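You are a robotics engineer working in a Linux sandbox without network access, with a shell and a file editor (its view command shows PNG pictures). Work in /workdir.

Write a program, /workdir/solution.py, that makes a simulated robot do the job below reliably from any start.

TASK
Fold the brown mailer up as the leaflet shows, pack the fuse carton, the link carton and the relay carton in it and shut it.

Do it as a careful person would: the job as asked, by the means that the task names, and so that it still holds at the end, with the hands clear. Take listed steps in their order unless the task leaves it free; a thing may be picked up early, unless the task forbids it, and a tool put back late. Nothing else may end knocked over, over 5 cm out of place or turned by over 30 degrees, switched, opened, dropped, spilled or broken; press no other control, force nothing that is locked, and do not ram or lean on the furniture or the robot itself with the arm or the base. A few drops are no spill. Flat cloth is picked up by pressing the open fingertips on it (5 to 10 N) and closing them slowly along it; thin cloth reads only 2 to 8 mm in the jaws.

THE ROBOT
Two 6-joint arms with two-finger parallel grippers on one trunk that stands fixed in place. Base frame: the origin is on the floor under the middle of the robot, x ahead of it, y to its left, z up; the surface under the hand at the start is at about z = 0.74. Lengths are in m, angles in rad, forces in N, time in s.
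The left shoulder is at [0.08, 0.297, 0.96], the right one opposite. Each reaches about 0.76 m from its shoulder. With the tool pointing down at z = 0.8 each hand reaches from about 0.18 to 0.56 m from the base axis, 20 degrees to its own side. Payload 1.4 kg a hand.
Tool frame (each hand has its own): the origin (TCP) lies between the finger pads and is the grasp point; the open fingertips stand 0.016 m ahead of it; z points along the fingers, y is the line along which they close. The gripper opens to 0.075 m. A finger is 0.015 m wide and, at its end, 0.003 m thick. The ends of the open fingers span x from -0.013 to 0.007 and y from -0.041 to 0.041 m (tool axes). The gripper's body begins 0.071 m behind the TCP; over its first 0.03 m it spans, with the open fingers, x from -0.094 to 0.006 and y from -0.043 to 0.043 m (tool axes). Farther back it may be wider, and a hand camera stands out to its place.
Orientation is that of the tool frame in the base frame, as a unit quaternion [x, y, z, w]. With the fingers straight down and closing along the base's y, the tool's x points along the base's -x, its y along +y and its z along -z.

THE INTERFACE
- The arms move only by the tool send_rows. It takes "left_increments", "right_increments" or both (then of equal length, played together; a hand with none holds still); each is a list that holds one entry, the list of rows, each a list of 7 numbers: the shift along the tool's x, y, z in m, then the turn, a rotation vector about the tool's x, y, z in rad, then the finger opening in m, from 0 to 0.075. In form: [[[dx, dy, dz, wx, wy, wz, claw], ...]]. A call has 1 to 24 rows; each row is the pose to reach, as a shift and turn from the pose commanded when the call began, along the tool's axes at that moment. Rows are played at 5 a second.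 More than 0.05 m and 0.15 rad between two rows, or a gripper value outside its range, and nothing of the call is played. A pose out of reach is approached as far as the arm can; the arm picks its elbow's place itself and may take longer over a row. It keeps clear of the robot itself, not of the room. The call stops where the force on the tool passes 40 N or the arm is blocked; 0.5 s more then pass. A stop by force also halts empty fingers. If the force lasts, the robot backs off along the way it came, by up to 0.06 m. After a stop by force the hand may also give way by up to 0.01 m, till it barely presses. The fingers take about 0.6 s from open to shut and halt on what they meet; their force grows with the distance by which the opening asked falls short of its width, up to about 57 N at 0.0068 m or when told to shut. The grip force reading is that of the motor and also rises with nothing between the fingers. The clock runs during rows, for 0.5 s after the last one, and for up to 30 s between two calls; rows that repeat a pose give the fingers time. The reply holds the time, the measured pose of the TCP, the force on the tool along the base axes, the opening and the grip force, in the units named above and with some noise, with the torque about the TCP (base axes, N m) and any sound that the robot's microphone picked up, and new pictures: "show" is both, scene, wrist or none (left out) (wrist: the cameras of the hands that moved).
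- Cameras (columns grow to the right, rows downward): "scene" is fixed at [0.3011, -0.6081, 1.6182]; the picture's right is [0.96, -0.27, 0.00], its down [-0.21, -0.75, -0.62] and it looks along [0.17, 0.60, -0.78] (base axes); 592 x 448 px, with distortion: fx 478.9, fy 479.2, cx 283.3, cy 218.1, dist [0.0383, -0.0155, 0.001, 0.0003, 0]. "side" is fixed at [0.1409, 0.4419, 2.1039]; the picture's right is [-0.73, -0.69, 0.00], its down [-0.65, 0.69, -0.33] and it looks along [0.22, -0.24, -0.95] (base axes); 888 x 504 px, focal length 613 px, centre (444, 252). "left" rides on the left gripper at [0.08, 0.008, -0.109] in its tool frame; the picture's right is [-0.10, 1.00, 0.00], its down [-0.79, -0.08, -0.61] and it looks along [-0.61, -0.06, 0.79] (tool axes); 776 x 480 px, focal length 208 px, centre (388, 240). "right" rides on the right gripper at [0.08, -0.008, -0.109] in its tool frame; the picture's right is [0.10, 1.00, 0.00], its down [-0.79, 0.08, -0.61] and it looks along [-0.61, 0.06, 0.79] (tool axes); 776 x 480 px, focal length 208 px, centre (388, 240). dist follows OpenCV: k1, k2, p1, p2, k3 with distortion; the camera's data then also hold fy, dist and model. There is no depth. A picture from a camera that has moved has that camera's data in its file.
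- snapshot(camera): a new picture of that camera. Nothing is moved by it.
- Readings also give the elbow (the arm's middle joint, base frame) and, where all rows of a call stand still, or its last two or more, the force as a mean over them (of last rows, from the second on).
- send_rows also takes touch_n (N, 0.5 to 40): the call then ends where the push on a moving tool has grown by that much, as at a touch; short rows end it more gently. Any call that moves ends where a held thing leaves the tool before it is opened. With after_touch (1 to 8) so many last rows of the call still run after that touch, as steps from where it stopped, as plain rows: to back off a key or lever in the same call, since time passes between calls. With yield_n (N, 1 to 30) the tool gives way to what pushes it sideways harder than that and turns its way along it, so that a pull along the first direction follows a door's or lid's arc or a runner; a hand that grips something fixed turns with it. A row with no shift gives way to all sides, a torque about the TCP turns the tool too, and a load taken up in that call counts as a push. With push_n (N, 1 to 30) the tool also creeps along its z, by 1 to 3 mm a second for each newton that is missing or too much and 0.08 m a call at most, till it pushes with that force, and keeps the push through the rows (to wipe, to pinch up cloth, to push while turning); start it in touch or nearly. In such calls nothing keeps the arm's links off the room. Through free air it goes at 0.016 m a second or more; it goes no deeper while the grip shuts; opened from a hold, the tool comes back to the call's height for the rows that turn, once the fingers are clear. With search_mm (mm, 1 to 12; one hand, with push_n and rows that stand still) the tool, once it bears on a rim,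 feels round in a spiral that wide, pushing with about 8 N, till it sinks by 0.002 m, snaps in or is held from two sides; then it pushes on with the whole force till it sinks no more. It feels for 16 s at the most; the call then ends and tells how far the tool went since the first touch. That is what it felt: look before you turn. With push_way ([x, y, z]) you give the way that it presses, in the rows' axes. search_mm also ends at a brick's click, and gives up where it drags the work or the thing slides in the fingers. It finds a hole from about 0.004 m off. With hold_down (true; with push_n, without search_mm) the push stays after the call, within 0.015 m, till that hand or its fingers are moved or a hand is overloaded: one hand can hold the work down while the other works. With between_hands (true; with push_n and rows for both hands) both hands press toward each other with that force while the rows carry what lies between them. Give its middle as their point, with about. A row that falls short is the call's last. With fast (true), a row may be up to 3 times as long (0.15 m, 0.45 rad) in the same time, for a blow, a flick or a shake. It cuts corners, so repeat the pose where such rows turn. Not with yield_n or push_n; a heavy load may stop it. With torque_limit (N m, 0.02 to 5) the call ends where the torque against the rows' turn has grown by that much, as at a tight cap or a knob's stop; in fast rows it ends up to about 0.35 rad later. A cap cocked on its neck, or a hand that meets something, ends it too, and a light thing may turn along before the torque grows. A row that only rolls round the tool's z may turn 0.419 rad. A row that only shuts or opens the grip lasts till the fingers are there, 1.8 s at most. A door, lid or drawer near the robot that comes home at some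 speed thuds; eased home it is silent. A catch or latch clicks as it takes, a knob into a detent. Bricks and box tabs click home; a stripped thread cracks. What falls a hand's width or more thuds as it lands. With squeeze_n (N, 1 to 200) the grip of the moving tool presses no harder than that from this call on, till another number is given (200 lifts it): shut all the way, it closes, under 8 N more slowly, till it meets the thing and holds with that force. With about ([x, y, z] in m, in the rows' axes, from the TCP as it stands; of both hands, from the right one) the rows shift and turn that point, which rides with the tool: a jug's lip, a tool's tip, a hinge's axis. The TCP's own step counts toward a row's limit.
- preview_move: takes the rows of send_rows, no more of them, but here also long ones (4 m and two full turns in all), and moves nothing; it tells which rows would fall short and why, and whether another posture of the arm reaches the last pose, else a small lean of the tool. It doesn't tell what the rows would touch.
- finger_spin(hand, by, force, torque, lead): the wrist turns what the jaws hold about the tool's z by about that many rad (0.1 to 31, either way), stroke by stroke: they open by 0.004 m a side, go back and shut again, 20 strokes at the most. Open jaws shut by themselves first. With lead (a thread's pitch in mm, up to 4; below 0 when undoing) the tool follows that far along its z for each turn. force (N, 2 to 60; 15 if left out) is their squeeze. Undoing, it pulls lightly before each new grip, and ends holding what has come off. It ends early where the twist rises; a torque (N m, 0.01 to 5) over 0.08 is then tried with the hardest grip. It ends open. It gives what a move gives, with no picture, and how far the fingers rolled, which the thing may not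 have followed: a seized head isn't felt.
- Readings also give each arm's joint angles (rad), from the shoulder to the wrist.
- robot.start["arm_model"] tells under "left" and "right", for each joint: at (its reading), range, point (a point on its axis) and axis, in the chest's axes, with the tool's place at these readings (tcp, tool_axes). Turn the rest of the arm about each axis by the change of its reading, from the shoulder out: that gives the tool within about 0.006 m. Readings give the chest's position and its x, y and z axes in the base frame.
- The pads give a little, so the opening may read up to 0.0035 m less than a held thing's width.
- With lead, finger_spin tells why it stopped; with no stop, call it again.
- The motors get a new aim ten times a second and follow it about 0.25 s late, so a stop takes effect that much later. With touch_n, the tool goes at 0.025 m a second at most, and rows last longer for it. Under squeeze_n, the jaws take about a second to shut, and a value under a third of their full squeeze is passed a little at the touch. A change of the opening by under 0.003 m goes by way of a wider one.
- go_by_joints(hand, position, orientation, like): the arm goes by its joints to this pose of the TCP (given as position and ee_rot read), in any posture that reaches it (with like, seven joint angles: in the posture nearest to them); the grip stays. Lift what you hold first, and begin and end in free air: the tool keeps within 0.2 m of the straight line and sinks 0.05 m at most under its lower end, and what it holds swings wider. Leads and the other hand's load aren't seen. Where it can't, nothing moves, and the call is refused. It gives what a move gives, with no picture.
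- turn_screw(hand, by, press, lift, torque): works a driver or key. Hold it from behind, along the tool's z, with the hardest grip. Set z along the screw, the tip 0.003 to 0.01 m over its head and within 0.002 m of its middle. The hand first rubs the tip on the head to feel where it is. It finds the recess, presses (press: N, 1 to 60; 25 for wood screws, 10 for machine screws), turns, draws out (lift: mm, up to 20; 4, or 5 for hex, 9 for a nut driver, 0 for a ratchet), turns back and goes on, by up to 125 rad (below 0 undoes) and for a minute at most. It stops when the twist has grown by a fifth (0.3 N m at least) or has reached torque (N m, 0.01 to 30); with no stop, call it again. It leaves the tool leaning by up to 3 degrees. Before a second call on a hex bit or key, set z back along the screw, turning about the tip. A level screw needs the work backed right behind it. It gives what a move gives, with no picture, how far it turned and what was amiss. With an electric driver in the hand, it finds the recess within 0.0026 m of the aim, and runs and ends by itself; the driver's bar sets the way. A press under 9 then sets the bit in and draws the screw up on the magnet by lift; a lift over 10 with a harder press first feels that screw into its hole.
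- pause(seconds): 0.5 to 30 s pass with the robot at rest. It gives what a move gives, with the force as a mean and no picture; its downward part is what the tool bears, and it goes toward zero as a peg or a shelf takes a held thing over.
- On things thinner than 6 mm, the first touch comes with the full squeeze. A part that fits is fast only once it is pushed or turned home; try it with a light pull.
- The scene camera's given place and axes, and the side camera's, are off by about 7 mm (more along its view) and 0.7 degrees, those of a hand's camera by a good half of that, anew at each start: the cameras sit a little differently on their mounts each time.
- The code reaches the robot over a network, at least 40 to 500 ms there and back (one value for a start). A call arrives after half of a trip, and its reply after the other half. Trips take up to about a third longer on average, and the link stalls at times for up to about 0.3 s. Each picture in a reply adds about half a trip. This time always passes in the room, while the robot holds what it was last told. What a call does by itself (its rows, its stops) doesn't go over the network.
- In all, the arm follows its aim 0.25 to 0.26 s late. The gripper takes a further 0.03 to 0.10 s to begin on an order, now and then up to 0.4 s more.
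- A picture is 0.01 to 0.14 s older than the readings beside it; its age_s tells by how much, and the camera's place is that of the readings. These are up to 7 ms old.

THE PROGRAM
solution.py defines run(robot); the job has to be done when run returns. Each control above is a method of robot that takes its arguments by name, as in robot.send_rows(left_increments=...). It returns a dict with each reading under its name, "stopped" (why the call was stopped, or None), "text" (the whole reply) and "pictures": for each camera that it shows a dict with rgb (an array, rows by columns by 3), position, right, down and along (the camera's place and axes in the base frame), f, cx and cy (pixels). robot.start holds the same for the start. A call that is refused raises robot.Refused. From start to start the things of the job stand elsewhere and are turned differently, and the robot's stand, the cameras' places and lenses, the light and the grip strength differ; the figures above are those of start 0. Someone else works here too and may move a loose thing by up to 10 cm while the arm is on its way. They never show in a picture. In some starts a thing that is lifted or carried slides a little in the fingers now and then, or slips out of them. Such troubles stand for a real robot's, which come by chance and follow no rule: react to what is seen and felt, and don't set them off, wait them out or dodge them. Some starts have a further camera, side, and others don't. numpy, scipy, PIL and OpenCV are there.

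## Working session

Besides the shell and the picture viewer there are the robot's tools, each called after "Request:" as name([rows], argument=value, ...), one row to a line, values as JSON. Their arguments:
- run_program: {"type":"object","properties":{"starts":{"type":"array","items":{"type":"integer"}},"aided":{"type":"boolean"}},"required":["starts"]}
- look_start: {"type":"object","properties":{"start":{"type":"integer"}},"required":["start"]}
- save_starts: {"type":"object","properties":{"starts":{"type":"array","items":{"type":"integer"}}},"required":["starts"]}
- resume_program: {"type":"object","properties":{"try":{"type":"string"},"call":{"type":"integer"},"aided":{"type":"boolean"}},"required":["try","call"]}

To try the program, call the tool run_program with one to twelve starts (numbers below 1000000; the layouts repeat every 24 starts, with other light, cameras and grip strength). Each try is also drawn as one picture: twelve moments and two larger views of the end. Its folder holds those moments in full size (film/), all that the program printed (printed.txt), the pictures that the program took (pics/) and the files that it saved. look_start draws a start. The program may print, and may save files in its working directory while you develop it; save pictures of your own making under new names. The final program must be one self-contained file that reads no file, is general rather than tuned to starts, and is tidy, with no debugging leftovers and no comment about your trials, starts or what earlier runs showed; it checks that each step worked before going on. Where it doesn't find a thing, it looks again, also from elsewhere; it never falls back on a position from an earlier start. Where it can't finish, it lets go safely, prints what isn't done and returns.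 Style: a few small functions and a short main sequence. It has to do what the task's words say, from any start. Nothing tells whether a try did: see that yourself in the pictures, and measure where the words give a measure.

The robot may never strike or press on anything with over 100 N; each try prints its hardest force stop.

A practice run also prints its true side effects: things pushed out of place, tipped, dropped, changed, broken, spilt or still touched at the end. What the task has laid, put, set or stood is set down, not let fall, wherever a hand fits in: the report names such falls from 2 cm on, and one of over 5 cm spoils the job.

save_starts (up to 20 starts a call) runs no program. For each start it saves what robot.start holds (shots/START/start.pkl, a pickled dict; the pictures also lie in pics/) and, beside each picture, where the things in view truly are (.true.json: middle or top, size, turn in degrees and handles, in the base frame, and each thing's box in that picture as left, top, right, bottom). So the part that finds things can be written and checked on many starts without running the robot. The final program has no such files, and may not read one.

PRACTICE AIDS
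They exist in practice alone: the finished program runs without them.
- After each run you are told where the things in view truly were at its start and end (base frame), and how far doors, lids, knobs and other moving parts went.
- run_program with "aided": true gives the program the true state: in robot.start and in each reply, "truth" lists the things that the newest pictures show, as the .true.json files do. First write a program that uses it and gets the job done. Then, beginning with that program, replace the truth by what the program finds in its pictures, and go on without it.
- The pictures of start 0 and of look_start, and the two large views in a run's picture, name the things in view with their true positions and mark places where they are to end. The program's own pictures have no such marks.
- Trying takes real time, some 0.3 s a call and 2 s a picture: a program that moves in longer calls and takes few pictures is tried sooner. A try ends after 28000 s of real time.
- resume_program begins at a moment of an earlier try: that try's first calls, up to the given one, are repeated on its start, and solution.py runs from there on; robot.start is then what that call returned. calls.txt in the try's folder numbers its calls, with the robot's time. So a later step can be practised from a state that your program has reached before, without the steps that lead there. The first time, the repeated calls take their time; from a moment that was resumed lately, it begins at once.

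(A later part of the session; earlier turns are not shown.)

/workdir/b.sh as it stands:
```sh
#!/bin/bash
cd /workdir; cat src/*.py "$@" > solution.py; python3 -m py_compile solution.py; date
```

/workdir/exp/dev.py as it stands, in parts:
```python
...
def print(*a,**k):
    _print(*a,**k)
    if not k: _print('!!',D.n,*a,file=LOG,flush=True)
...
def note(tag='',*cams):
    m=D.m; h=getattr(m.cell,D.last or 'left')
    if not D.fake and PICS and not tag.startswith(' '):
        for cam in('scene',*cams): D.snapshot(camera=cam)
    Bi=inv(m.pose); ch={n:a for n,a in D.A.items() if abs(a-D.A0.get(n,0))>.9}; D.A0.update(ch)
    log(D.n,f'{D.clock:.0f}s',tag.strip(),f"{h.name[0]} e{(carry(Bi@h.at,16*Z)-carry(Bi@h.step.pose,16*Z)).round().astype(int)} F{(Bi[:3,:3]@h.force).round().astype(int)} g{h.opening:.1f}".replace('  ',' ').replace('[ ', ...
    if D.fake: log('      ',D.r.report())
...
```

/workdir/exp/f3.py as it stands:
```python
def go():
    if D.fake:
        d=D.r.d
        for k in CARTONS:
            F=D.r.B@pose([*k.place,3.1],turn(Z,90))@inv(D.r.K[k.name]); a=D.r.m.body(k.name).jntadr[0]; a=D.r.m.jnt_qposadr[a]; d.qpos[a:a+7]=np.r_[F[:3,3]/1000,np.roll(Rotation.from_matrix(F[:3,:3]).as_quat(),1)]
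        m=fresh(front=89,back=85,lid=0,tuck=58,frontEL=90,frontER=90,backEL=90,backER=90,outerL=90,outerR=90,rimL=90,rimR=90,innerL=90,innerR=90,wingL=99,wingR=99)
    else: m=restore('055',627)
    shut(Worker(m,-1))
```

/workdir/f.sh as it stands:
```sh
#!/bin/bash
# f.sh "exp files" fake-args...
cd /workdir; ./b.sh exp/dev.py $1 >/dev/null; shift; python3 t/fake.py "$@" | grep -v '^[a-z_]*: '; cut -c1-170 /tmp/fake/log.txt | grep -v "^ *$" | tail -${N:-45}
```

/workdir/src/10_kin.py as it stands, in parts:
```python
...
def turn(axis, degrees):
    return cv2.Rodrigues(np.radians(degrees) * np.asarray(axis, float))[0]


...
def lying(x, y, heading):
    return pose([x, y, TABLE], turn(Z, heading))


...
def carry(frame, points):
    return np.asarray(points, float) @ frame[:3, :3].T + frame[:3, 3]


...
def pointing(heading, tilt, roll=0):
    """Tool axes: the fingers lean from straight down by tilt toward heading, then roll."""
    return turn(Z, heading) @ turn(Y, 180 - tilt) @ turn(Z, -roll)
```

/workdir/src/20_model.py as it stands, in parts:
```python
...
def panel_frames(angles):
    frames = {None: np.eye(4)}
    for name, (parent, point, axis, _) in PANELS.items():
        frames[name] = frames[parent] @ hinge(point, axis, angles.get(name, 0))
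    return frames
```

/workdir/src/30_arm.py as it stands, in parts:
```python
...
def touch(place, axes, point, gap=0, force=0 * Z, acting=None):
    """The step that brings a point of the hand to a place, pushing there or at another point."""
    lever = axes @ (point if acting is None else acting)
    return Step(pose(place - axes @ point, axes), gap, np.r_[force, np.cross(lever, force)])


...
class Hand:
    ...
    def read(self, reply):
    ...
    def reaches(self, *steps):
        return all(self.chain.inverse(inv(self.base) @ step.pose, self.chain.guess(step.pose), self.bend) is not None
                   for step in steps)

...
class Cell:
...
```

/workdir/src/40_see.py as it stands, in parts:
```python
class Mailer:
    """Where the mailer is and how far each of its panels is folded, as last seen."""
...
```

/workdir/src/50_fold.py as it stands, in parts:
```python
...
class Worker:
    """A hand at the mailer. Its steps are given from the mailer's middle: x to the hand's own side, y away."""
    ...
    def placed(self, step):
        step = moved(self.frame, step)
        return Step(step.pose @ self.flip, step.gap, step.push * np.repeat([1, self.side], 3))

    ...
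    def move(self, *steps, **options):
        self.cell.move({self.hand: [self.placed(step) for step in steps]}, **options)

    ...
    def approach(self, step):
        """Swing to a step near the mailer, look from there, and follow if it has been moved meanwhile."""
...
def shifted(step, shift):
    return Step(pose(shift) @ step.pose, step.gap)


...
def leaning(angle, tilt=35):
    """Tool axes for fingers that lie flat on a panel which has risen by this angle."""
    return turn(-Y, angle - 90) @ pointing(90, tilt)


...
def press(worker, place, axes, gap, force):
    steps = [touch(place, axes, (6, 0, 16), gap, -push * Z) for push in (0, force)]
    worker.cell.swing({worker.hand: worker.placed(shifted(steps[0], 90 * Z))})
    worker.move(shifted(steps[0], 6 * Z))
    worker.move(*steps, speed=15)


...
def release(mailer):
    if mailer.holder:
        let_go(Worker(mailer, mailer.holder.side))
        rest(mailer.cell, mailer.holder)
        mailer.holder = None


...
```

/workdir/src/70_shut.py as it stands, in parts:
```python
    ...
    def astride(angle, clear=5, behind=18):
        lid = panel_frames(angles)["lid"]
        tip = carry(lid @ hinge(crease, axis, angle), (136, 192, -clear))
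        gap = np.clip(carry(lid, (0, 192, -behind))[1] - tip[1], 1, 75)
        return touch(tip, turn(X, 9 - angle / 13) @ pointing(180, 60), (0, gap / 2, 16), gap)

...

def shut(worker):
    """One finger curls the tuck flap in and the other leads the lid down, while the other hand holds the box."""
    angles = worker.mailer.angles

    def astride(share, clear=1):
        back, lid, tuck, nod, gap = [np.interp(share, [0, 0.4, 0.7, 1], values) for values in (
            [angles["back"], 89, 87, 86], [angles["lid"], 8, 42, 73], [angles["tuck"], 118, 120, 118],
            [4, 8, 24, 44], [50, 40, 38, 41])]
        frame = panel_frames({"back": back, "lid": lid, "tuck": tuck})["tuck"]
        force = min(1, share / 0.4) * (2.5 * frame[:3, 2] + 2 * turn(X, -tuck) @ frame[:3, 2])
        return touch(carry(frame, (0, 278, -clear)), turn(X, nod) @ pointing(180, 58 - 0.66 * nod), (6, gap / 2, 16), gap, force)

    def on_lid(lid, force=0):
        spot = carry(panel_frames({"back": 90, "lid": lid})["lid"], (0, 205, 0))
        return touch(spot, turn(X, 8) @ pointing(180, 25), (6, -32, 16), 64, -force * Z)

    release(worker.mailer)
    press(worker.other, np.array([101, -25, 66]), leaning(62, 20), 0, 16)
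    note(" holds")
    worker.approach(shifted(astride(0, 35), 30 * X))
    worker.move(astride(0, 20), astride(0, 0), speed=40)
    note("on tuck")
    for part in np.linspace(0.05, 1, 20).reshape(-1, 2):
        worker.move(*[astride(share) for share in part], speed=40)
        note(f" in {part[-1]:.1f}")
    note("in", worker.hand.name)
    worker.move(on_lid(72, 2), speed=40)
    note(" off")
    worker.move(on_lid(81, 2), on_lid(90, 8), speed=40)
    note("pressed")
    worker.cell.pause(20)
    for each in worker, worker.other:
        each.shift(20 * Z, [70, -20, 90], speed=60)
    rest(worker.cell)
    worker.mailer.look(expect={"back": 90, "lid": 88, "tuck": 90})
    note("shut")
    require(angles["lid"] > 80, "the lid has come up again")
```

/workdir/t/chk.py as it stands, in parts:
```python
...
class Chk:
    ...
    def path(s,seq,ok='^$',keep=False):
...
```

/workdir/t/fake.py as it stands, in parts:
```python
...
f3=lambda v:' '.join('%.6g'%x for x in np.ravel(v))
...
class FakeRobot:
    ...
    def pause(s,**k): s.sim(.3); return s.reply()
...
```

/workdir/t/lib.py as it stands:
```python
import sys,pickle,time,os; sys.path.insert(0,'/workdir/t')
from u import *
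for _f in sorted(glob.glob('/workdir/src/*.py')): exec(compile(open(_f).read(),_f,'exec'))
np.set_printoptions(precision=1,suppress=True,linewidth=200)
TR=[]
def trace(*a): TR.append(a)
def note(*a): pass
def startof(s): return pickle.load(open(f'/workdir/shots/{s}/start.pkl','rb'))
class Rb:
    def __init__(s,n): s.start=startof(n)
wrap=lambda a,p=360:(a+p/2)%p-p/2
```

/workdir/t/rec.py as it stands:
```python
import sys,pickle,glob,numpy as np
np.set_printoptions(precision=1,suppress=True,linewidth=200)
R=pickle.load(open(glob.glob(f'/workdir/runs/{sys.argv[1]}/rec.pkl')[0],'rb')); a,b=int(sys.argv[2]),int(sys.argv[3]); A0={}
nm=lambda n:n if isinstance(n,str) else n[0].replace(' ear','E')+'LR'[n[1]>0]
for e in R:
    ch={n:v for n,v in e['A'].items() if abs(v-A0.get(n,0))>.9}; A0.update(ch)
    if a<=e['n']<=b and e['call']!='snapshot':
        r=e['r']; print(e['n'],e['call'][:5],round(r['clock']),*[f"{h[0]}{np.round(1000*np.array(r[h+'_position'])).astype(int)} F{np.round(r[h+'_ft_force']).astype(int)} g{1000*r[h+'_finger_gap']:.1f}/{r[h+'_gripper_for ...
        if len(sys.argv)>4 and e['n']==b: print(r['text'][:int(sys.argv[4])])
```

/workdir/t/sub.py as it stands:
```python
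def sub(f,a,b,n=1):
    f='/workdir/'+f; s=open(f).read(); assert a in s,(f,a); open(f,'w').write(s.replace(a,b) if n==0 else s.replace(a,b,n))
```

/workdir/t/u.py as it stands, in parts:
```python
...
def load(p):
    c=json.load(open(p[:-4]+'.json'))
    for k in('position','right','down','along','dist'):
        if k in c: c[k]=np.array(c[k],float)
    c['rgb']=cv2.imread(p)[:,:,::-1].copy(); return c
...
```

```bash
cd /workdir && ls runs/056_start22/pics runs/056_start22/film | tr '\n' ' '; python3 t/rec.py 056_start22 636 646
```

```text
runs/056_start22/film: 00_1031s.png 01_1087s.png 02_1147s.png 03_1147s.png 04_1175s.png 05_1178s.png 06_1195s.png 07_1199s.png 08_1231s.png 09_1231s.png 10_1232s.png 11_1232s.png  runs/056_start22/pics: 687_left.json 687_left.png 695_scene.json 695_scene.png 696_left.json 696_left.png 698_scene.json 698_scene.png 709_scene.json 709_scene.png 710_left.json 710_left.png 713_scene.json 713_scene.png 719_scene.json 719_scene.png 720_left.json 720_left.png 721_right.json 721_right.png 722_scene.json 722_scene.png 637 send_ 1178 l[526  12 966] F[4 0 1] g50.0/0 r[ 395 -118  810] F[-1 -1 13] g0.0/45 (413, -3, -88, 0) 
639 send_ 1180 l[495   8 959] F[0 1 1] g47.5/0 r[ 395 -118  810] F[ 0 -1 14] g0.0/45 (413, -3, -88, 0) lid=-6 tuck=63
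640 send_ 1182 l[471   8 948] F[0 0 1] g45.5/0 r[ 395 -118  810] F[ 0 -1 14] g0.0/45 (413, -3, -88, 0) lid=2 tuck=76
641 send_ 1183 l[451   6 932] F[ 5 -1  2] g42.2/0 r[ 395 -118  810] F[ 0 -1 14] g0.0/45 (413, -3, -88, 0) lid=3 tuck=97
642 send_ 1185 l[447   1 918] F[-1  0  4] g40.5/0 r[ 395 -118  810] F[ 0 -1 13] g0.0/45 (413, -3, -88, 0) lid=-8 tuck=114
643 send_ 1187 l[434  -2 912] F[ 1 -1  6] g39.5/0 r[ 395 -118  810] F[-1  0 13] g0.0/45 (413, -3, -88, 0) tuck=115
644 send_ 1189 l[420  -8 905] F[-1 -1  7] g39.5/1 r[ 395 -118  810] F[ 0 -1 12] g0.0/45 (413, -3, -88, 0) lid=-3
645 send_ 1190 l[401   5 875] F[1 0 0] g37.9/0 r[ 395 -118  810] F[ 0  0 14] g0.0/46 (413, -3, -88, 0) lid=-6 tuck=67
646 send_ 1192 l[390   4 862] F[ 2 -1  1] g39.1/0 r[ 395 -118  810] F[ 0  0 12] g0.0/45 (413, -3, -88, 0) 
```

View /workdir/runs/056_start22/film.png

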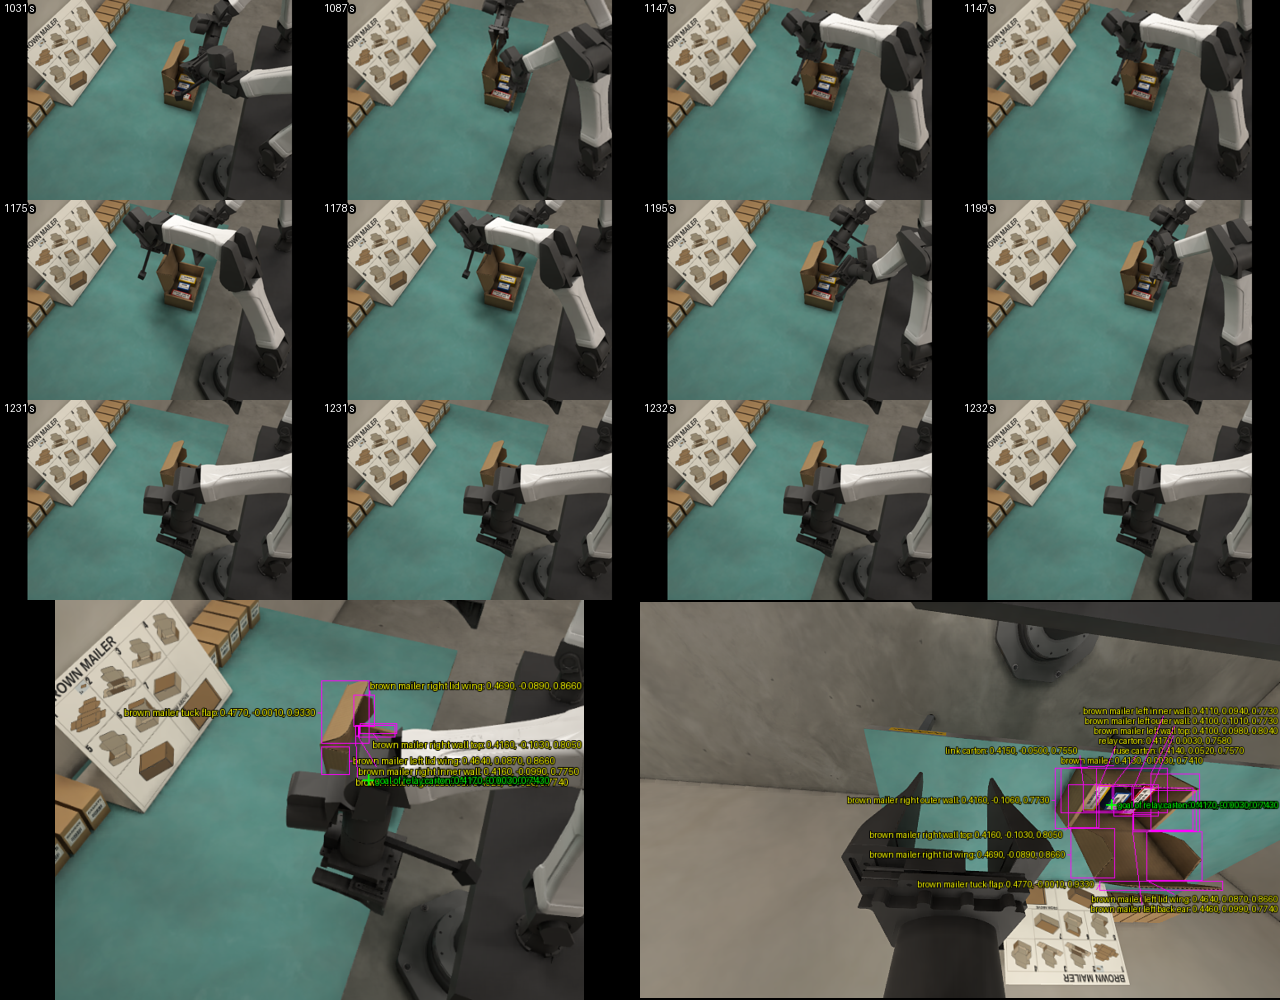

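```bash
cd /workdir && python3 - <<'E'
import pickle,sys
R=pickle.load(open('runs/056_start22/rec.pkl','rb'))
for e in R[:12]: print(e['n'],e['call'],{k:e['A'][k] for k in('back','lid','tuck')},[t['name'][13:] for t in e['r'].get('truth',[]) if t['name'][13:] in('lid','tuck flap','back wall')])
sys.path.insert(0,'t')
from u import *
d='runs/056_start22/'
a=[cv2.resize(cv2.imread(d+'pics/'+f+'.png')[60:260,150:420],None,fx=2.4,fy=2.4) for f in('695_scene','698_scene')]
b=[cv2.resize(cv2.imread(d+f),(648,480)) for f in('pics/696_left.png','film/05_1178s.png')]
cv2.imwrite('v/a.jpg',np.vstack([np.hstack(a),np.hstack(b)]))
E
```

```text
628 send_rows {'back': 84.7, 'lid': -9.2, 'tuck': 59.6} ['tuck flap', 'back wall', 'lid']
629 send_rows {'back': 84.7, 'lid': -9.2, 'tuck': 59.6} ['tuck flap', 'lid', 'back wall']
630 send_rows {'back': 84.7, 'lid': -9.2, 'tuck': 59.6} ['tuck flap', 'lid']
631 send_rows {'back': 84.7, 'lid': -9.2, 'tuck': 59.6} ['tuck flap', 'back wall', 'lid']
632 send_rows {'back': 84.7, 'lid': -9.2, 'tuck': 59.6} ['tuck flap', 'back wall', 'lid']
633 send_rows {'back': 84.7, 'lid': -13.9, 'tuck': 47.3} ['tuck flap', 'lid', 'back wall']
634 pause {'back': 84.7, 'lid': -13.9, 'tuck': 47.3} ['tuck flap', 'lid', 'back wall']
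635 snapshot {'back': 84.7, 'lid': -13.9, 'tuck': 47.3} ['tuck flap', 'lid', 'back wall']
636 snapshot {'back': 84.7, 'lid': -13.9, 'tuck': 47.3} ['tuck flap', 'lid', 'back wall']
637 send_rows {'back': 84.7, 'lid': -13.7, 'tuck': 47.6} ['tuck flap', 'lid', 'back wall']
638 snapshot {'back': 84.7, 'lid': -13.7, 'tuck': 47.6} ['tuck flap', 'lid', 'back wall']
639 send_rows {'back': 84.8, 'lid': -5.6, 'tuck': 62.8} ['tuck flap', 'lid', 'back wall']
```

View /workdir/v/a.jpg

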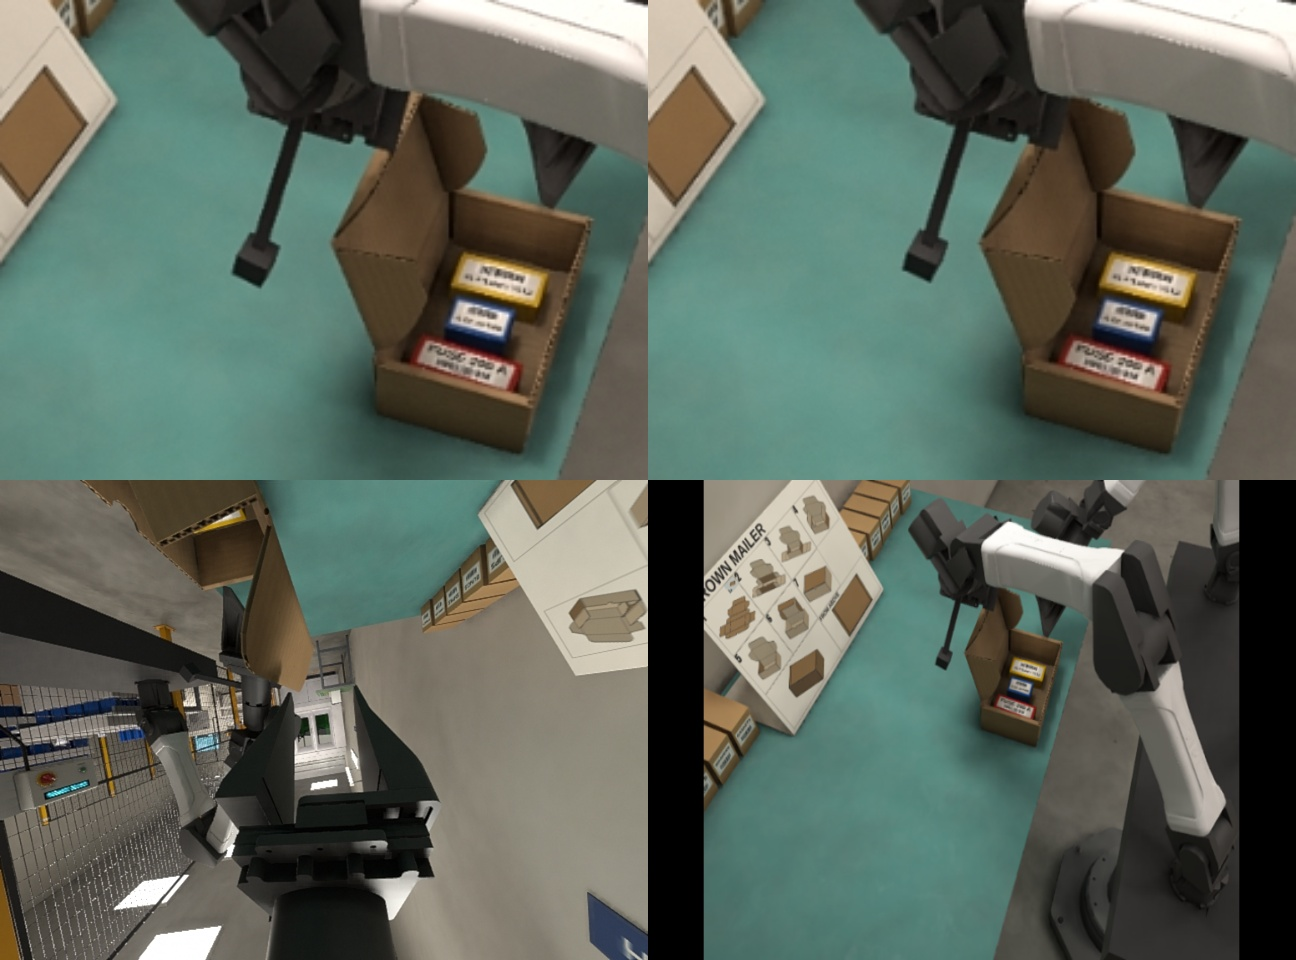

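```bash
cd /workdir && python3 - <<'E'
import sys; sys.path.insert(0,'t')
from sub import sub
f='src/70_shut.py'
sub(f,'''np.interp(share, [0, 0.4, 0.7, 1], values) for values in (
            [angles["back"], 89, 87, 86], [angles["lid"], 8, 42, 73], [angles["tuck"], 118, 120, 118],
            [4, 8, 24, 44], [50, 40, 38, 41])]''','''np.interp(share, [0, 0.3, 0.4, 0.7, 1], values) for values in (
            [angles["back"], 88, 89, 87, 86], [angles["lid"], 5, 8, 42, 73], [angles["tuck"], 112, 118, 120, 118],
            [-10, -10, -6, 24, 44], [70, 66, 39, 38, 41])]''')
sub(f,"pointing(180, 58 - 0.66 * nod)","pointing(180, 53 - 0.55 * nod)")
sub(f,'''    worker.approach(shifted(astride(0, 35), 30 * X))
    worker.move(astride(0, 20), astride(0, 0), speed=40)''','''    worker.approach(shifted(astride(0), [130, 25, 15]))
    worker.move(shifted(astride(0), [0, 25, 15]), astride(0), speed=60)''')
sub(f,"def astride(share, clear=1):","def astride(share):")
sub(f,"(0, 278, -clear)","(0, 277, -1)")
sub(f,'''note(f" in {part[-1]:.1f}")''','''note(f"in {part[-1]:.1f}", worker.hand.name) if 0.35 < part[-1] < 0.55 else note(f" in {part[-1]:.1f}")''')
sub('exp/f3.py',"lid=0","lid=-9")
E
KS=1 N=36 ./f.sh exp/f3.py 22 435 0 -90 | sed 's/Rf\/[a-zA-Z_]*:[0-9N]* *//g'; ./b.sh exp/dev.py exp/f3.py
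```

```text
dry run ok
5 8s holds r e[0 0 1] F[1 -1 18] g-3.5 (435, 0, -90, 0) front=89 back=84 lid=-9 tuck=58 frontER=90 backER=90 outerR=90 rimR=90 innerR=90 wingR=99 frontEL=90 backEL=90 out
       
TROUBLE the left hand cannot reach [567. 141. 968.] [-0.1 -0.8 -0.5]
END 5 8s real 1s (435, 0, -90, 0) {'fuse carton': (441, 48, 743, 0, 0), 'link carton': (441, -45, 743, 0, 0), 'relay carton': (441, 3, 743, 0, 0)} front=89 back=84 lid=-9
!! 5 dry run ok
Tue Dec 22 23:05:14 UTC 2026
```

```bash
cd /workdir && cat > t/rch.py <<'E'
exec(open('/workdir/t/lib.py').read())
def cells():
    out=[Cell(Rb(22))]
    for f in ['050_start22','050_start18']:
        try: S=pickle.load(open(f'/workdir/runs/{f}/states.pkl','rb'))
        except Exception as e: print(f,e); continue
        c=Cell(type('R',(),{'start':S['start']})); s=S[max(k for k in S if k!='start')]
        for h in c.hands.values(): vars(h).update(s['h'][h.name])
        out.append(c)
    return out
CS=cells()
def span_x(step,y=0,yaw=-90):
    r=[]
    for c in CS:
        for sd in(-1,1):
            m=Mailer(c); w=Worker(m,sd); ok=[]
            for x in range(360,500,10):
                m.pose=lying(x,y,yaw)
                if w.hand.reaches(w.placed(step)): ok.append(x)
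            r.append((min(ok),max(ok)) if ok else (999,0))
    return max(a for a,b in r),min(b for a,b in r)
E
cat > /tmp/a.py <<'E'
exec(open('/workdir/t/rch.py').read())
print(len(CS))
for lid in(-12,0):
  fr=panel_frames({'back':85,'lid':lid,'tuck':55})['tuck']
  for sh in([130,0,15],[0,25,15],[0,0,0]):
    print(lid,sh,{(nod,t):span_x(shifted(touch(carry(fr,(0,277,-1)),turn(X,nod)@pointing(180,t),(6,g/2,16),g),sh))[1] for nod,g in((-10,70),(8,70),(8,30)) for t in(40,53,65)})
fr=panel_frames({'back':88,'lid':5,'tuck':112})['tuck']
print({(nod,t):span_x(touch(carry(fr,(0,277,-1)),turn(X,nod)@pointing(180,t),(6,g/2,16),g)) for nod,g in((-10,66),(0,66)) for t in(40,53,65)})
E
python3 /tmp/a.py
```

```text
3
-12 [130, 0, 15] {(-10, 40): 0, (-10, 53): 0, (-10, 65): 370, (8, 40): 460, (8, 53): 480, (8, 65): 480}
-12 [0, 25, 15] {(-10, 40): 0, (-10, 53): 360, (-10, 65): 400, (8, 40): 410, (8, 53): 450, (8, 65): 470}
-12 [0, 0, 0] {(-10, 40): 0, (-10, 53): 390, (-10, 65): 430, (8, 40): 450, (8, 53): 480, (8, 65): 490}
0 [130, 0, 15] {(-10, 40): 360, (-10, 53): 380, (-10, 65): 400, (8, 40): 490, (8, 53): 490, (8, 65): 490}
0 [0, 25, 15] {(-10, 40): 0, (-10, 53): 390, (-10, 65): 430, (8, 40): 440, (8, 53): 480, (8, 65): 490}
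0 [0, 0, 0] {(-10, 40): 380, (-10, 53): 420, (-10, 65): 460, (8, 40): 480, (8, 53): 490, (8, 65): 490}
{(-10, 40): (360, 430), (-10, 53): (360, 470), (-10, 65): (360, 490), (0, 40): (360, 470), (0, 53): (360, 490), (0, 65): (360, 490)}
```

```bash
cd /workdir && python3 - <<'E'
import sys; sys.path.insert(0,'t')
from sub import sub
f='src/70_shut.py'
sub(f,"[-10, -10, -6, 24, 44], [70, 66, 39, 38, 41])]","[10, -9, -6, 24, 44], [60, 58, 56, 42, 29], [55, 66, 39, 38, 41])]")
sub(f,"nod, gap = [","nod, tilt, gap = [")
sub(f,"pointing(180, 53 - 0.55 * nod)","pointing(180, tilt)")
E
KS=1 N=36 ./f.sh exp/f3.py 22 435 0 -90 | sed 's/Rf\/[a-zA-Z_]*:[0-9N]* *//g'; ./b.sh exp/dev.py exp/f3.py
```

```text
dry run ok
5 8s holds r e[0 0 1] F[1 -1 18] g-3.5 (435, 0, -90, 0) front=89 back=84 lid=-9 tuck=58 frontER=90 backER=90 outerR=90 rimR=90 innerR=90 wingR=99 frontEL=90 backEL=90 out
       
8 15s on tuck l e[0 0 0] F[0 2 0] g55.0 (434, 1, -89, 0) 
       Lf/tuck:0N 
9 16s in 0.1 l e[1 -2 2] F[0 0 1] g58.7  back=91 lid=-8 tuck=69
       Lf/tuck:1N 
10 17s in 0.2 l e[2 -2 3] F[0 0 3] g62.3 (433, 1, -89, 0) lid=-2 tuck=87
       Lf/tuck:3N 
11 18s in 0.3 l e[3 -1 6] F[-1 0 5] g66.0  lid=3 tuck=104
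       Lf/tuck:5N 
12 20s in 0.4 l e[4 0 7] F[1 2 6] g39.0  lid=5 tuck=112
       Lf/tuck:5N Lf/lid:3 
13 21s in 0.5 l e[4 3 8] F[0 1 7] g38.9  lid=11 tuck=115
       Lf/tuck:6N Lf/lid:3N 
14 22s in 0.6 l e[5 -3 3] F[1 -1 4] g38.8  back=84 lid=39 tuck=108
       Lf/tuck:6N Lf/lid:7N 
15 23s in 0.7 l e[5 -4 2] F[0 -3 5] g38.4  lid=49
       Lf/tuck:4N Lf/lid:5N 
16 24s in 0.8 l e[5 -5 0] F[0 -4 4] g39.4 (434, 1, -89, 0) lid=60 tuck=106
       Lf/tuck:4N Lf/lid:5N 
17 26s in 0.9 l e[5 -5 -1] F[1 -5 4] g40.3  lid=70
       Lf/tuck:4N Lf/lid:5N 
18 27s in 1.0 l e[5 -5 -2] F[1 -5 3] g41.3  lid=80 tuck=105
       Lf/tuck:4N Lf/lid:5N Lf/front:1 
18 27s in l e[5 -5 -2] F[1 -5 3] g41.3  
19 28s off l e[0 3 1] F[0 0 2] g64.1  front=84 back=91 lid=69 tuck=99
       Lf/front:3N Lf/tuck:3N Lf/lid:3N 
20 30s pressed l e[-3 -3 -2] F[0 0 7] g64.0 (433, 1, -89, 0) front=89 lid=91 tuck=89
       Lf/lid:9N 
25 40s shut l e[0 0 0] F[0 0 0] g60.0 (432, 2, -88, 0) 
       Lf/lid:8N 
END 25 40s real 12s (432, 2, -88, 0) {'fuse carton': (434, 44, 743, 1, 0), 'link carton': (438, -44, 743, 0, 0), 'relay carton': (436, 2, 743, 0, 0)} front=88 back=91 lid
!! 25 dry run ok
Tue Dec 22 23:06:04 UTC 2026
```

Request:
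resume_program(try="055_start22", call=627, aided=true)

```text
start 22: the program ran to its end; ended at 1200 s after 29 calls; force stops 1, the hardest at 42 N; side effects: mailer lid is still touched; mailer right roll is still touched; mailer flap is still touched; picture: runs/057_start22/film.png
truly, at the start (base frame, m): brown mailer middle [0.454, 0.046, 0.741], turned -89.0 degrees; fuse carton middle [0.479, 0.416, 0.754], turned -91.0 degrees; brown mailer inside top [0.458, 0.046, 0.743], turned -89.0 degrees; link carton middle [0.613, -0.283, 0.752], turned -21.0 degrees; relay carton middle [0.624, 0.507, 0.755], turned 13.0 degrees; brown mailer right front ear middle [0.367, -0.082, 0.741], turned to -0.0 degrees (shut 90.0, open 0.0); brown mailer front wall middle [0.364, 0.044, 0.741], turned to 0.0 degrees (shut 90.0, open 0.0); brown mailer right outer wall middle [0.456, -0.089, 0.741], turned to -0.0 degrees (shut 90.0, open 0.0); brown mailer right wall top middle [0.456, -0.124, 0.741], turned to 0.0 degrees (shut 90.0, open 0.0); brown mailer left front ear middle [0.363, 0.171, 0.741], turned to -0.0 degrees (shut 90.0, open 0.0); brown mailer right inner wall middle [0.457, -0.158, 0.741], turned to 0.0 degrees (shut 90.0, open 0.0); brown mailer left outer wall middle [0.452, 0.181, 0.741], turned to -0.0 degrees (shut 90.0, open 0.0); brown mailer right back ear middle [0.545, -0.079, 0.741], turned to 0.0 degrees (shut 90.0, open 0.0); brown mailer back wall middle [0.545, 0.047, 0.741], turned to -0.0 degrees (shut 90.0, open 0.0); brown mailer left wall top middle [0.451, 0.216, 0.741], turned to 0.0 degrees (shut 90.0, open 0.0); brown mailer left inner wall middle [0.451, 0.25, 0.741], turned to 0.0 degrees (shut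 90.0, open 0.0)
truly, at the end (base frame, m): brown mailer middle [0.415, -0.003, 0.741], turned -87.0 degrees; fuse carton middle [0.413, 0.051, 0.757], turned -179.0 degrees; brown mailer inside top [0.419, -0.003, 0.743], turned -87.0 degrees; link carton middle [0.417, -0.05, 0.755], turned 3.0 degrees; relay carton middle [0.418, 0.002, 0.758], turned 3.0 degrees; brown mailer right wall top middle [0.42, -0.103, 0.805], turned to 81.5 degrees (shut 90.0, open 0.0); brown mailer right lid wing middle [0.421, -0.091, 0.816], turned to 100.3 degrees (shut 90.0, open 0.0); brown mailer tuck flap middle [0.358, -0.006, 0.882], turned to -2.9 degrees (shut 90.0, open 0.0); brown mailer lid middle [0.429, -0.003, 0.835], turned to 61.2 degrees (shut 90.0, open 0.0); brown mailer right front ear middle [0.387, -0.105, 0.772], turned to 89.5 degrees (shut 90.0, open 0.0); brown mailer right outer wall middle [0.42, -0.107, 0.773], turned to 89.6 degrees (shut 90.0, open 0.0); brown mailer right inner wall middle [0.419, -0.1, 0.775], turned to 97.8 degrees (shut 90.0, open 0.0); brown mailer right back ear middle [0.454, -0.102, 0.773], turned to 89.5 degrees (shut 90.0, open 0.0); brown mailer front wall middle [0.356, -0.006, 0.773], turned to 90.3 degrees (shut 90.0, open 0.0); brown mailer left lid wing middle [0.412, 0.084, 0.816], turned to 100.4 degrees (shut 90.0, open 0.0); brown mailer left wall top middle [0.409, 0.097, 0.804], turned to 91.5 degrees (shut 90.0, open 0.0)
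truly, parts that move: brown mailer right front ear turns from 90 (shut) to 0 (open) degrees: -0 at the start, -0 to 90 on the way, 89.5 at the end; brown mailer front wall turns from 90 (shut) to 0 (open) degrees: 0 at the start, 0 to 90.4 on the way, 90.3 at the end; brown mailer right outer wall turns from 90 (shut) to 0 (open) degrees: -0 at the start, -0 to 90.4 on the way, 89.6 at the end; brown mailer right wall top turns from 90 (shut) to 0 (open) degrees: 0 at the start, 0 to 81.5 on the way, 81.5 at the end; brown mailer left front ear turns from 90 (shut) to 0 (open) degrees: -0 at the start, -0 to -0 on the way, -0 at the end; brown mailer right inner wall turns from 90 (shut) to 0 (open) degrees: 0 at the start, 0 to 98 on the way, 97.8 at the end; brown mailer left outer wall turns from 90 (shut) to 0 (open) degrees: -0 at the start, -0 to 89.6 on the way, 89.6 at the end; brown mailer right back ear turns from 90 (shut) to 0 (open) degrees: 0 at the start, 0 to 90.1 on the way, 89.5 at the end
```

```bash
cd /workdir; cut -c1-220 runs/057_start22/log.txt; tail -1 runs/057_start22/log.txt | cut -c160-
```

```text
628 1162s left r e[1 0 -1] F[0 2 -2] g25.5 (413, -3, -88, 0) frontER=90 front=90 outerR=90 rimR=81 frontEL=90 innerR=98 outerL=90 backER=90 back=85 rimL=92 innerL=87 backEL=90 wingL=101 lid=-9 wingR=100 tuck=60
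632 1171s holds r e[1 -1 -2] F[1 0 15] g0.0  
636    look 401 0.34 [ 1. -1. -0.] front-3 backER-7 frontER-9 backEL-10 frontEL-8 rimL-14 outerR+5 rimR-13 innerR-5 wingR+7  
638 1179s on tuck l e[-2 0 -1] F[2 7 1] g54.9  
639 1181s in 0.1 l e[1 0 1] F[0 0 1] g58.4  lid=-2 tuck=72
640 1183s in 0.2 l e[2 -2 2] F[0 2 2] g62.3  lid=2 tuck=90
641 1185s in 0.3 l e[0 -1 0] F[-1 -2 0] g66.3  lid=-4 tuck=63
644 1186s in 0.4 l e[1 12 0] F[0 5 2] g50.7 (412, -3, -88, 0) back=87 lid=-1 tuck=65
647 1188s in 0.5 l e[4 12 6] F[-2 4 6] g50.0 (412, -2, -88, 2) lid=8
648 1190s in 0.6 l e[2 14 9] F[-7 -1 8] g43.9 (411, -2, -87, 2) lid=18 tuck=55
649 1191s in 0.7 l e[0 18 15] F[-11 -1 15] g39.4 (409, -4, -86, 2) lid=24 tuck=54
650 1193s in 0.8 l e[-2 14 13] F[-5 -2 8] g40.5 (409, -4, -86, 0) back=88 lid=34 tuck=49
651 1194s in 0.9 l e[-1 13 14] F[-6 -5 11] g40.6  lid=43 tuck=47
652 1196s in 1.0 l e[-1 13 17] F[-4 -4 10] g41.9  lid=51
654 1196s in l e[-1 13 17] F[-4 -4 10] g41.9  
655 1199s off l e[1 29 16] F[-6 -3 18] g65.8  lid=42 tuck=38
  # 656 {'stopped in row 4 (left hand)': 'the force on the tool passed its limit at 42 N (the readings are from after the stop); the commanded pose is now the measured one'} stopped in row 4 (left hand): the force on the
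TROUBLE stopped in row 4 (left hand): the force on the tool passed its limit at 42 N (the readings are from after the stop); the commanded pose is now the measured one
END 656 1200s real 79s (415, -3, -87, 0) {'fuse carton': (413, 51, 757, -179, 0), 'link carton': (417, -50, 755, 3, 0), 'relay carton': (418, 2, 758, 3, 0)} frontER=90 front=90 outerR=90 rimR=82 frontEL=90 innerR=98 oute
ontER=90 front=90 outerR=90 rimR=82 frontEL=90 innerR=98 outerL=90 backER=90 back=88 rimL=92 innerL=87 backEL=90 wingL=100 lid=61 wingR=100 tuck=3
```

```bash
cd /workdir && python3 - <<'E'
import re
s=open('src/70_shut.py').read()
a=s.index('        back, lid, tuck, nod, tilt, gap = ['); b=s.index('    def on_lid')
s=s[:a]+'''        lid, tuck, reach, nod, tilt, gap = [np.interp(share, [0, 0.25, 0.4, 0.7, 1], values) for values in (
            [angles["lid"], angles["lid"] + 6, max(5, angles["lid"]), 42, 73], [angles["tuck"], 105, 120, 120, 118],
            [34, 32, 41, 41, 41], [10, -12, -8, 24, 44], [60, 62, 56, 42, 29], [56, 56, 39, 38, 41])]
        frame = panel_frames({"back": 86, "lid": lid, "tuck": tuck})["tuck"]
        force = min(1, share / 0.4) * (2.5 * frame[:3, 2] + 2 * (share > 0.3) * turn(X, -tuck) @ frame[:3, 2])
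        return touch(carry(frame, (0, 236.2 + reach, -1)), turn(X, nod) @ pointing(180, tilt), (6, gap / 2, 16), gap, force)

'''+s[b:]
open('src/70_shut.py','w').write(s)
E
KS=.7 N=36 ./f.sh exp/f3.py 22 430 0 -90 | sed 's/Rf\/[a-zA-Z_]*:[0-9N]* *//g' | grep -v '^ *$'; ./b.sh exp/dev.py exp/f3.py
```

```text
dry run ok
5 8s holds r e[0 0 1] F[1 -1 18] g-3.5 (430, 0, -90, 0) front=89 back=84 lid=-9 tuck=59 frontER=90 backER=90 outerR=90 rimR=90 innerR=90 wingR=99 frontEL=90 backEL=90 out
8 15s on tuck l e[0 0 0] F[0 1 0] g56.0 (429, 1, -89, 0) back=86 tuck=61
       Lf/tuck:0N LF/tuck:8
9 16s in 0.1 l e[1 -1 2] F[0 -1 1] g56.0  back=89 tuck=72
       Lf/tuck:1N LF/tuck:8
10 17s in 0.2 l e[2 -1 3] F[0 -1 2] g56.0  back=91 lid=-8 tuck=88
       Lf/tuck:2N 
11 18s in 0.3 l e[2 1 5] F[0 1 4] g50.4  lid=-6 tuck=105
       Lf/tuck:4N 
12 20s in 0.4 l e[3 -1 7] F[0 1 6] g39.0  lid=1 tuck=115
       Lf/tuck:5N Lf/lid:8
13 21s in 0.5 l e[4 0 8] F[-1 0 8] g38.7  lid=8
       Lf/tuck:9N Lf/lid:1 
14 22s in 0.6 l e[4 -3 2] F[1 -1 3] g38.7  back=84 lid=35 tuck=112
       Lf/tuck:7N Lf/lid:5N 
15 23s in 0.7 l e[4 -3 1] F[1 -2 3] g38.3  lid=48
       Lf/tuck:3N Lf/lid:4N 
16 24s in 0.8 l e[4 -4 1] F[1 -3 3] g39.3  lid=58 tuck=110
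       Lf/tuck:3N Lf/lid:3N 
17 26s in 0.9 l e[4 -3 0] F[1 -3 3] g40.3  lid=68
       Lf/tuck:3N Lf/lid:4N 
18 27s in 1.0 l e[4 -3 -1] F[1 -4 2] g41.3  lid=79 tuck=108
       Lf/tuck:3N Lf/lid:4N Lf/front:3 
18 27s in l e[4 -3 -1] F[1 -4 2] g41.3  
19 28s off l e[-1 0 -1] F[0 0 1] g64.0  front=84 back=90 lid=73 tuck=97
       Lf/lid:2N Lf/tuck:2N Lf/front:3N 
20 30s pressed l e[-3 -3 -2] F[0 0 7] g64.0 (428, 1, -89, 0) front=89 lid=92 tuck=87
       Lf/lid:10N 
25 40s shut l e[0 0 0] F[0 0 0] g60.0 (428, 2, -89, 0) back=91 lid=91 tuck=89
       Lf/lid:9N 
END 25 40s real 12s (428, 2, -89, 0) {'fuse carton': (429, 44, 743, 1, 0), 'link carton': (433, -45, 743, 0, 0), 'relay carton': (431, 2, 743, 0, 0)} front=89 back=91 lid
!! 25 dry run ok
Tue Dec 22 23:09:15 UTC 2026
```

Request:
resume_program(try="055_start22", call=627, aided=true)

```text
start 22: the program ran to its end; ended at 1231 s after 39 calls; force stops 0; side effects: none; picture: runs/058_start22/film.png
truly, at the start (base frame, m): brown mailer middle [0.454, 0.046, 0.741], turned -89.0 degrees; fuse carton middle [0.479, 0.416, 0.754], turned -91.0 degrees; brown mailer inside top [0.458, 0.046, 0.743], turned -89.0 degrees; link carton middle [0.613, -0.283, 0.752], turned -21.0 degrees; relay carton middle [0.624, 0.507, 0.755], turned 13.0 degrees; brown mailer right front ear middle [0.367, -0.082, 0.741], turned to -0.0 degrees (shut 90.0, open 0.0); brown mailer front wall middle [0.364, 0.044, 0.741], turned to 0.0 degrees (shut 90.0, open 0.0); brown mailer right outer wall middle [0.456, -0.089, 0.741], turned to -0.0 degrees (shut 90.0, open 0.0); brown mailer right wall top middle [0.456, -0.124, 0.741], turned to 0.0 degrees (shut 90.0, open 0.0); brown mailer left front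 ear middle [0.363, 0.171, 0.741], turned to -0.0 degrees (shut 90.0, open 0.0); brown mailer right inner wall middle [0.457, -0.158, 0.741], turned to 0.0 degrees (shut 90.0, open 0.0); brown mailer left outer wall middle [0.452, 0.181, 0.741], turned to -0.0 degrees (shut 90.0, open 0.0); brown mailer right back ear middle [0.545, -0.079, 0.741], turned to 0.0 degrees (shut 90.0, open 0.0); brown mailer back wall middle [0.545, 0.047, 0.741], turned to -0.0 degrees (shut 90.0, open 0.0); brown mailer left wall top middle [0.451, 0.216, 0.741], turned to 0.0 degrees (shut 90.0, open 0.0); brown mailer left inner wall middle [0.451, 0.25, 0.741], turned to 0.0 degrees (shut 90.0, open 0.0)
truly, at the end (base frame, m): brown mailer middle [0.413, -0.003, 0.741], turned -88.0 degrees; fuse carton middle [0.414, 0.052, 0.757], turned 179.0 degrees; link carton middle [0.415, -0.05, 0.755], turned 2.0 degrees; relay carton middle [0.417, 0.003, 0.758], turned 2.0 degrees; brown mailer left wall top middle [0.41, 0.098, 0.804], turned to 92.1 degrees (shut 90.0, open 0.0); brown mailer left lid wing middle [0.408, 0.085, 0.819], turned to 100.3 degrees (shut 90.0, open 0.0); brown mailer right wall top middle [0.416, -0.103, 0.805], turned to 81.4 degrees (shut 90.0, open 0.0); brown mailer right lid wing middle [0.413, -0.091, 0.819], turned to 100.3 degrees (shut 90.0, open 0.0); brown mailer left outer wall middle [0.41, 0.101, 0.773], turned to 89.6 degrees (shut 90.0, open 0.0); brown mailer left inner wall middle [0.41, 0.094, 0.773], turned to 87.2 degrees (shut 90.0, open 0.0); brown mailer right outer wall middle [0.416, -0.106, 0.773], turned to 89.6 degrees (shut 90.0, open 0.0); brown mailer tuck flap middle [0.349, -0.005, 0.864], turned to 46.7 degrees (shut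 90.0, open 0.0); brown mailer lid middle [0.424, -0.002, 0.837], turned to 54.2 degrees (shut 90.0, open 0.0); brown mailer front wall middle [0.355, -0.004, 0.773], turned to 91.0 degrees (shut 90.0, open 0.0); brown mailer back wall middle [0.472, -0.001, 0.773], turned to 91.2 degrees (shut 90.0, open 0.0)
truly, parts that move: brown mailer right front ear turns from 90 (shut) to 0 (open) degrees: -0 at the start, -0 to -0 on the way, -0 at the end; brown mailer front wall turns from 90 (shut) to 0 (open) degrees: 0 at the start, 0 to 91 on the way, 91 at the end; brown mailer right outer wall turns from 90 (shut) to 0 (open) degrees: -0 at the start, -0 to 90.4 on the way, 89.6 at the end; brown mailer right wall top turns from 90 (shut) to 0 (open) degrees: 0 at the start, 0 to 81.4 on the way, 81.4 at the end; brown mailer left front ear turns from 90 (shut) to 0 (open) degrees: -0 at the start, -0 to 89.5 on the way, 89.5 at the end; brown mailer right inner wall turns from 90 (shut) to 0 (open) degrees: 0 at the start, 0 to 98 on the way, 97.9 at the end; brown mailer left outer wall turns from 90 (shut) to 0 (open) degrees: -0 at the start, -0 to 89.6 on the way, 89.6 at the end; brown mailer right back ear turns from 90 (shut) to 0 (open) degrees: 0 at the start, 0 to 90 on the way, 90 at the end
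```

```bash
cd /workdir; cut -c1-220 runs/058_start22/log.txt; tail -1 runs/058_start22/log.txt | cut -c160-
```

```text
628 1162s left r e[1 1 -1] F[0 1 -2] g25.5 (413, -3, -88, 0) frontER=90 front=90 outerR=90 rimR=81 frontEL=90 innerR=98 outerL=90 backER=90 back=85 rimL=92 innerL=87 backEL=90 wingL=101 lid=-9 wingR=100 tuck=60
632 1172s holds r e[1 -1 -2] F[1 0 16] g0.0  
636    look 391 0.34 [ 1. -1. -0.] front-3 backER-7 frontER-9 backEL-10 frontEL-8 outerL+3 rimL-14 outerR+5 rimR-13 innerR-5 wingR+7  
638 1179s on tuck l e[-2 1 0] F[1 4 1] g55.6  
639 1180s in 0.1 l e[0 1 2] F[-1 -1 2] g55.6  lid=-5 tuck=70
640 1182s in 0.2 l e[3 1 2] F[0 -1 2] g55.6  lid=6 tuck=74
641 1183s in 0.3 l e[2 3 4] F[1 6 4] g49.7  lid=18 tuck=60
644 1185s in 0.4 l e[1 2 0] F[1 3 1] g38.9  back=91
647 1186s in 0.5 l e[1 6 0] F[1 4 2] g38.9  lid=29
648 1188s in 0.6 l e[2 6 2] F[1 5 2] g38.9  lid=41
649 1190s in 0.7 l e[2 6 2] F[1 2 3] g38.9  lid=54
650 1191s in 0.8 l e[1 5 4] F[-4 -2 2] g38.9  lid=64
651 1193s in 0.9 l e[2 4 7] F[-2 0 3] g40.2  lid=74
652 1194s in 1.0 l e[1 4 7] F[-2 -1 5] g40.2  lid=85 tuck=56
654 1194s in l e[1 4 7] F[-2 -1 5] g40.2  
655 1196s off l e[-1 -1 1] F[-2 -1 1] g64.2  lid=69 tuck=53
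657 1198s pressed l e[0 -2 0] F[-1 0 10] g64.2  lid=86 tuck=46
665    look 758 0.55 [-2.  0. -1.] backER-8 frontER-9 backEL-9 frontEL-8 outerL+9 rimL-14 rimR-14 innerR-4 wingR+6  
666 1230s shut l e[-1 1 0] F[0 1 -2] g60.3  lid=54 tuck=47
TROUBLE the lid has come up again
END 666 1230s real 128s (413, -3, -88, 0) {'fuse carton': (414, 52, 757, 179, 0), 'link carton': (415, -50, 755, 2, 0), 'relay carton': (417, 3, 758, 2, 0)} frontER=90 front=91 outerR=90 rimR=81 frontEL=90 innerR=98 oute
ontER=90 front=91 outerR=90 rimR=81 frontEL=90 innerR=98 outerL=90 backER=90 back=91 rimL=92 innerL=87 backEL=90 wingL=100 lid=54 wingR=100 tuck=47
```

```bash
cd /workdir && python3 - <<'E'
s=open('src/70_shut.py').read()
a=s.index('def shut'); b=s.index('    worker.cell.pause(20)')
s=s[:a]+'''def shut(worker):
    """Tip the lid forward, take its corner between the fingers so that the tuck flap curls in, and press it home."""
    angles = worker.mailer.angles

    def astride(lid, along, inward, nod, tilt, gap, force):
        """The front finger's tip so far from the tuck flap's crease, along the lid and inward from it."""
        frame = panel_frames({"back": 90, "lid": lid})["lid"]
        return touch(carry(frame, (0, 236.2 + along, inward)), turn(X, nod) @ pointing(180, tilt), (6, gap / 2, 16), gap,
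                     -force * frame[:3, 1])

    def lead(*stages):
        for pair in zip(stages, stages[1:]):
            worker.move(*[astride(*stage) for stage in np.linspace(*pair, 6)[1:]], speed=40)
            note(f" lead {pair[1][:3]}")

    def on_lid(lid, force):
        spot = carry(panel_frames({"back": 90, "lid": lid})["lid"], (0, 205, 0))
        return touch(spot, turn(X, 8) @ pointing(180, 25), (6, -32, 16), 64, -force * Z)

    start = angles["lid"] + 1.5 * (angles["back"] - 90), 11, 16, 10, 60, 56, 0
    release(worker.mailer)
    press(worker.other, np.array([101, -25, 66]), leaning(62, 20), 0, 16)
    note(" holds")
    worker.approach(shifted(astride(*start), [130, 0, 30]))
    worker.move(shifted(astride(*start), 30 * Z), astride(*start), speed=60)
    lead(start, (22, -8, -3, -8, 56, 56, 0), (50, -6, -3, 3, 52, 56, 0), (50, 3, -1, 3, 52, 56, 0), (50, 23, 37, 3, 52, 55, 0),
         (52, 2, 44, 21, 46, 51, 1), (55, -18, 39, 31, 39, 42, 2.5), (71, -18, 39, 45, 29, 42, 2.5))
    note("in", worker.hand.name)
    worker.move(on_lid(73, 2), speed=40)
    note(" off")
    worker.move(on_lid(81, 2), on_lid(90, 8), speed=40)
    note("pressed")
'''+s[b:]
open('src/70_shut.py','w').write(s)
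E
KS=.6 N=36 ./f.sh exp/f3.py 22 430 0 -90 | sed 's/Rf\/[a-zA-Z_]*:[0-9N]* *//g' | grep -v '^ *$'; ./b.sh exp/dev.py exp/f3.py; grep -o 'at.replace.*' t/fake.py | cut -c1-300
```

```text
dry run ok
5 8s holds r e[0 0 1] F[1 -1 18] g-3.5 (430, 0, -90, 0) front=89 back=84 lid=-9 tuck=59 frontER=90 backER=90 outerR=90 rimR=90 innerR=90 wingR=99 frontEL=90 backEL=90 out
9 17s lead (22, -8, -3) l e[3 2 11] F[-3 1 7] g56.0 (428, 1, -89, 0) back=91 lid=8 tuck=99
       Lf/tuck:7N LF/tuck:1 
10 20s lead (50, -6, -3) l e[4 -6 3] F[1 -1 2] g56.1  back=84 lid=51 tuck=75
       Lf/tuck:6N 
11 21s lead (50, 3, -1) l e[2 -2 2] F[0 0 1] g56.0  back=88 lid=47 tuck=66
       Lf/tuck:3N 
12 24s lead (50, 23, 37) l e[0 0 1] F[0 1 0] g55.0  back=91 tuck=64
       Lf/tuck:1N Lf/lid:0 
13 25s lead (52, 2, 44) l e[1 0 1] F[1 0 1] g51.0  back=85 lid=59 tuck=82
       Lf/tuck:2N Lf/lid:1N 
14 26s lead (55, -18, 39) l e[1 -1 0] F[0 -2 1] g42.1  back=84 lid=65 tuck=108
       Lf/tuck:3N Lf/lid:4N 
15 28s lead (71, -18, 39) l e[1 0 1] F[0 -2 1] g42.1  lid=80 tuck=110
       Lf/tuck:3N Lf/front:1N Lf/lid:1N 
15 28s in l e[1 0 1] F[0 -2 1] g42.1  
16 29s off l e[0 0 -1] F[0 -1 1] g64.0  front=84 back=90 lid=74 tuck=96
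       Lf/front:4N Lf/lid:1N Lf/tuck:2N 
17 30s pressed l e[-3 -3 -2] F[0 0 7] g64.0 (427, 2, -89, 0) front=89 lid=93 tuck=86
       Lf/lid:11N 
22 41s shut l e[0 0 0] F[0 0 0] g60.0 (427, 2, -88, 0) back=91 lid=91 tuck=89
       Lf/lid:8N 
END 22 41s real 12s (427, 2, -88, 0) {'fuse carton': (427, 44, 743, 2, 0), 'link carton': (432, -45, 743, 0, 0), 'relay carton': (430, 2, 743, 0, 0)} front=89 back=91 lid
!! 22 dry run ok
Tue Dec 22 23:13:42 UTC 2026
at.replace("0.45","0.9"))+geom(c+'F%+d'%g,P['F%+d'%g],at)+geom(c+'p%+d'%g,pad,at.replace('0.45','1'))+'</body>')
```

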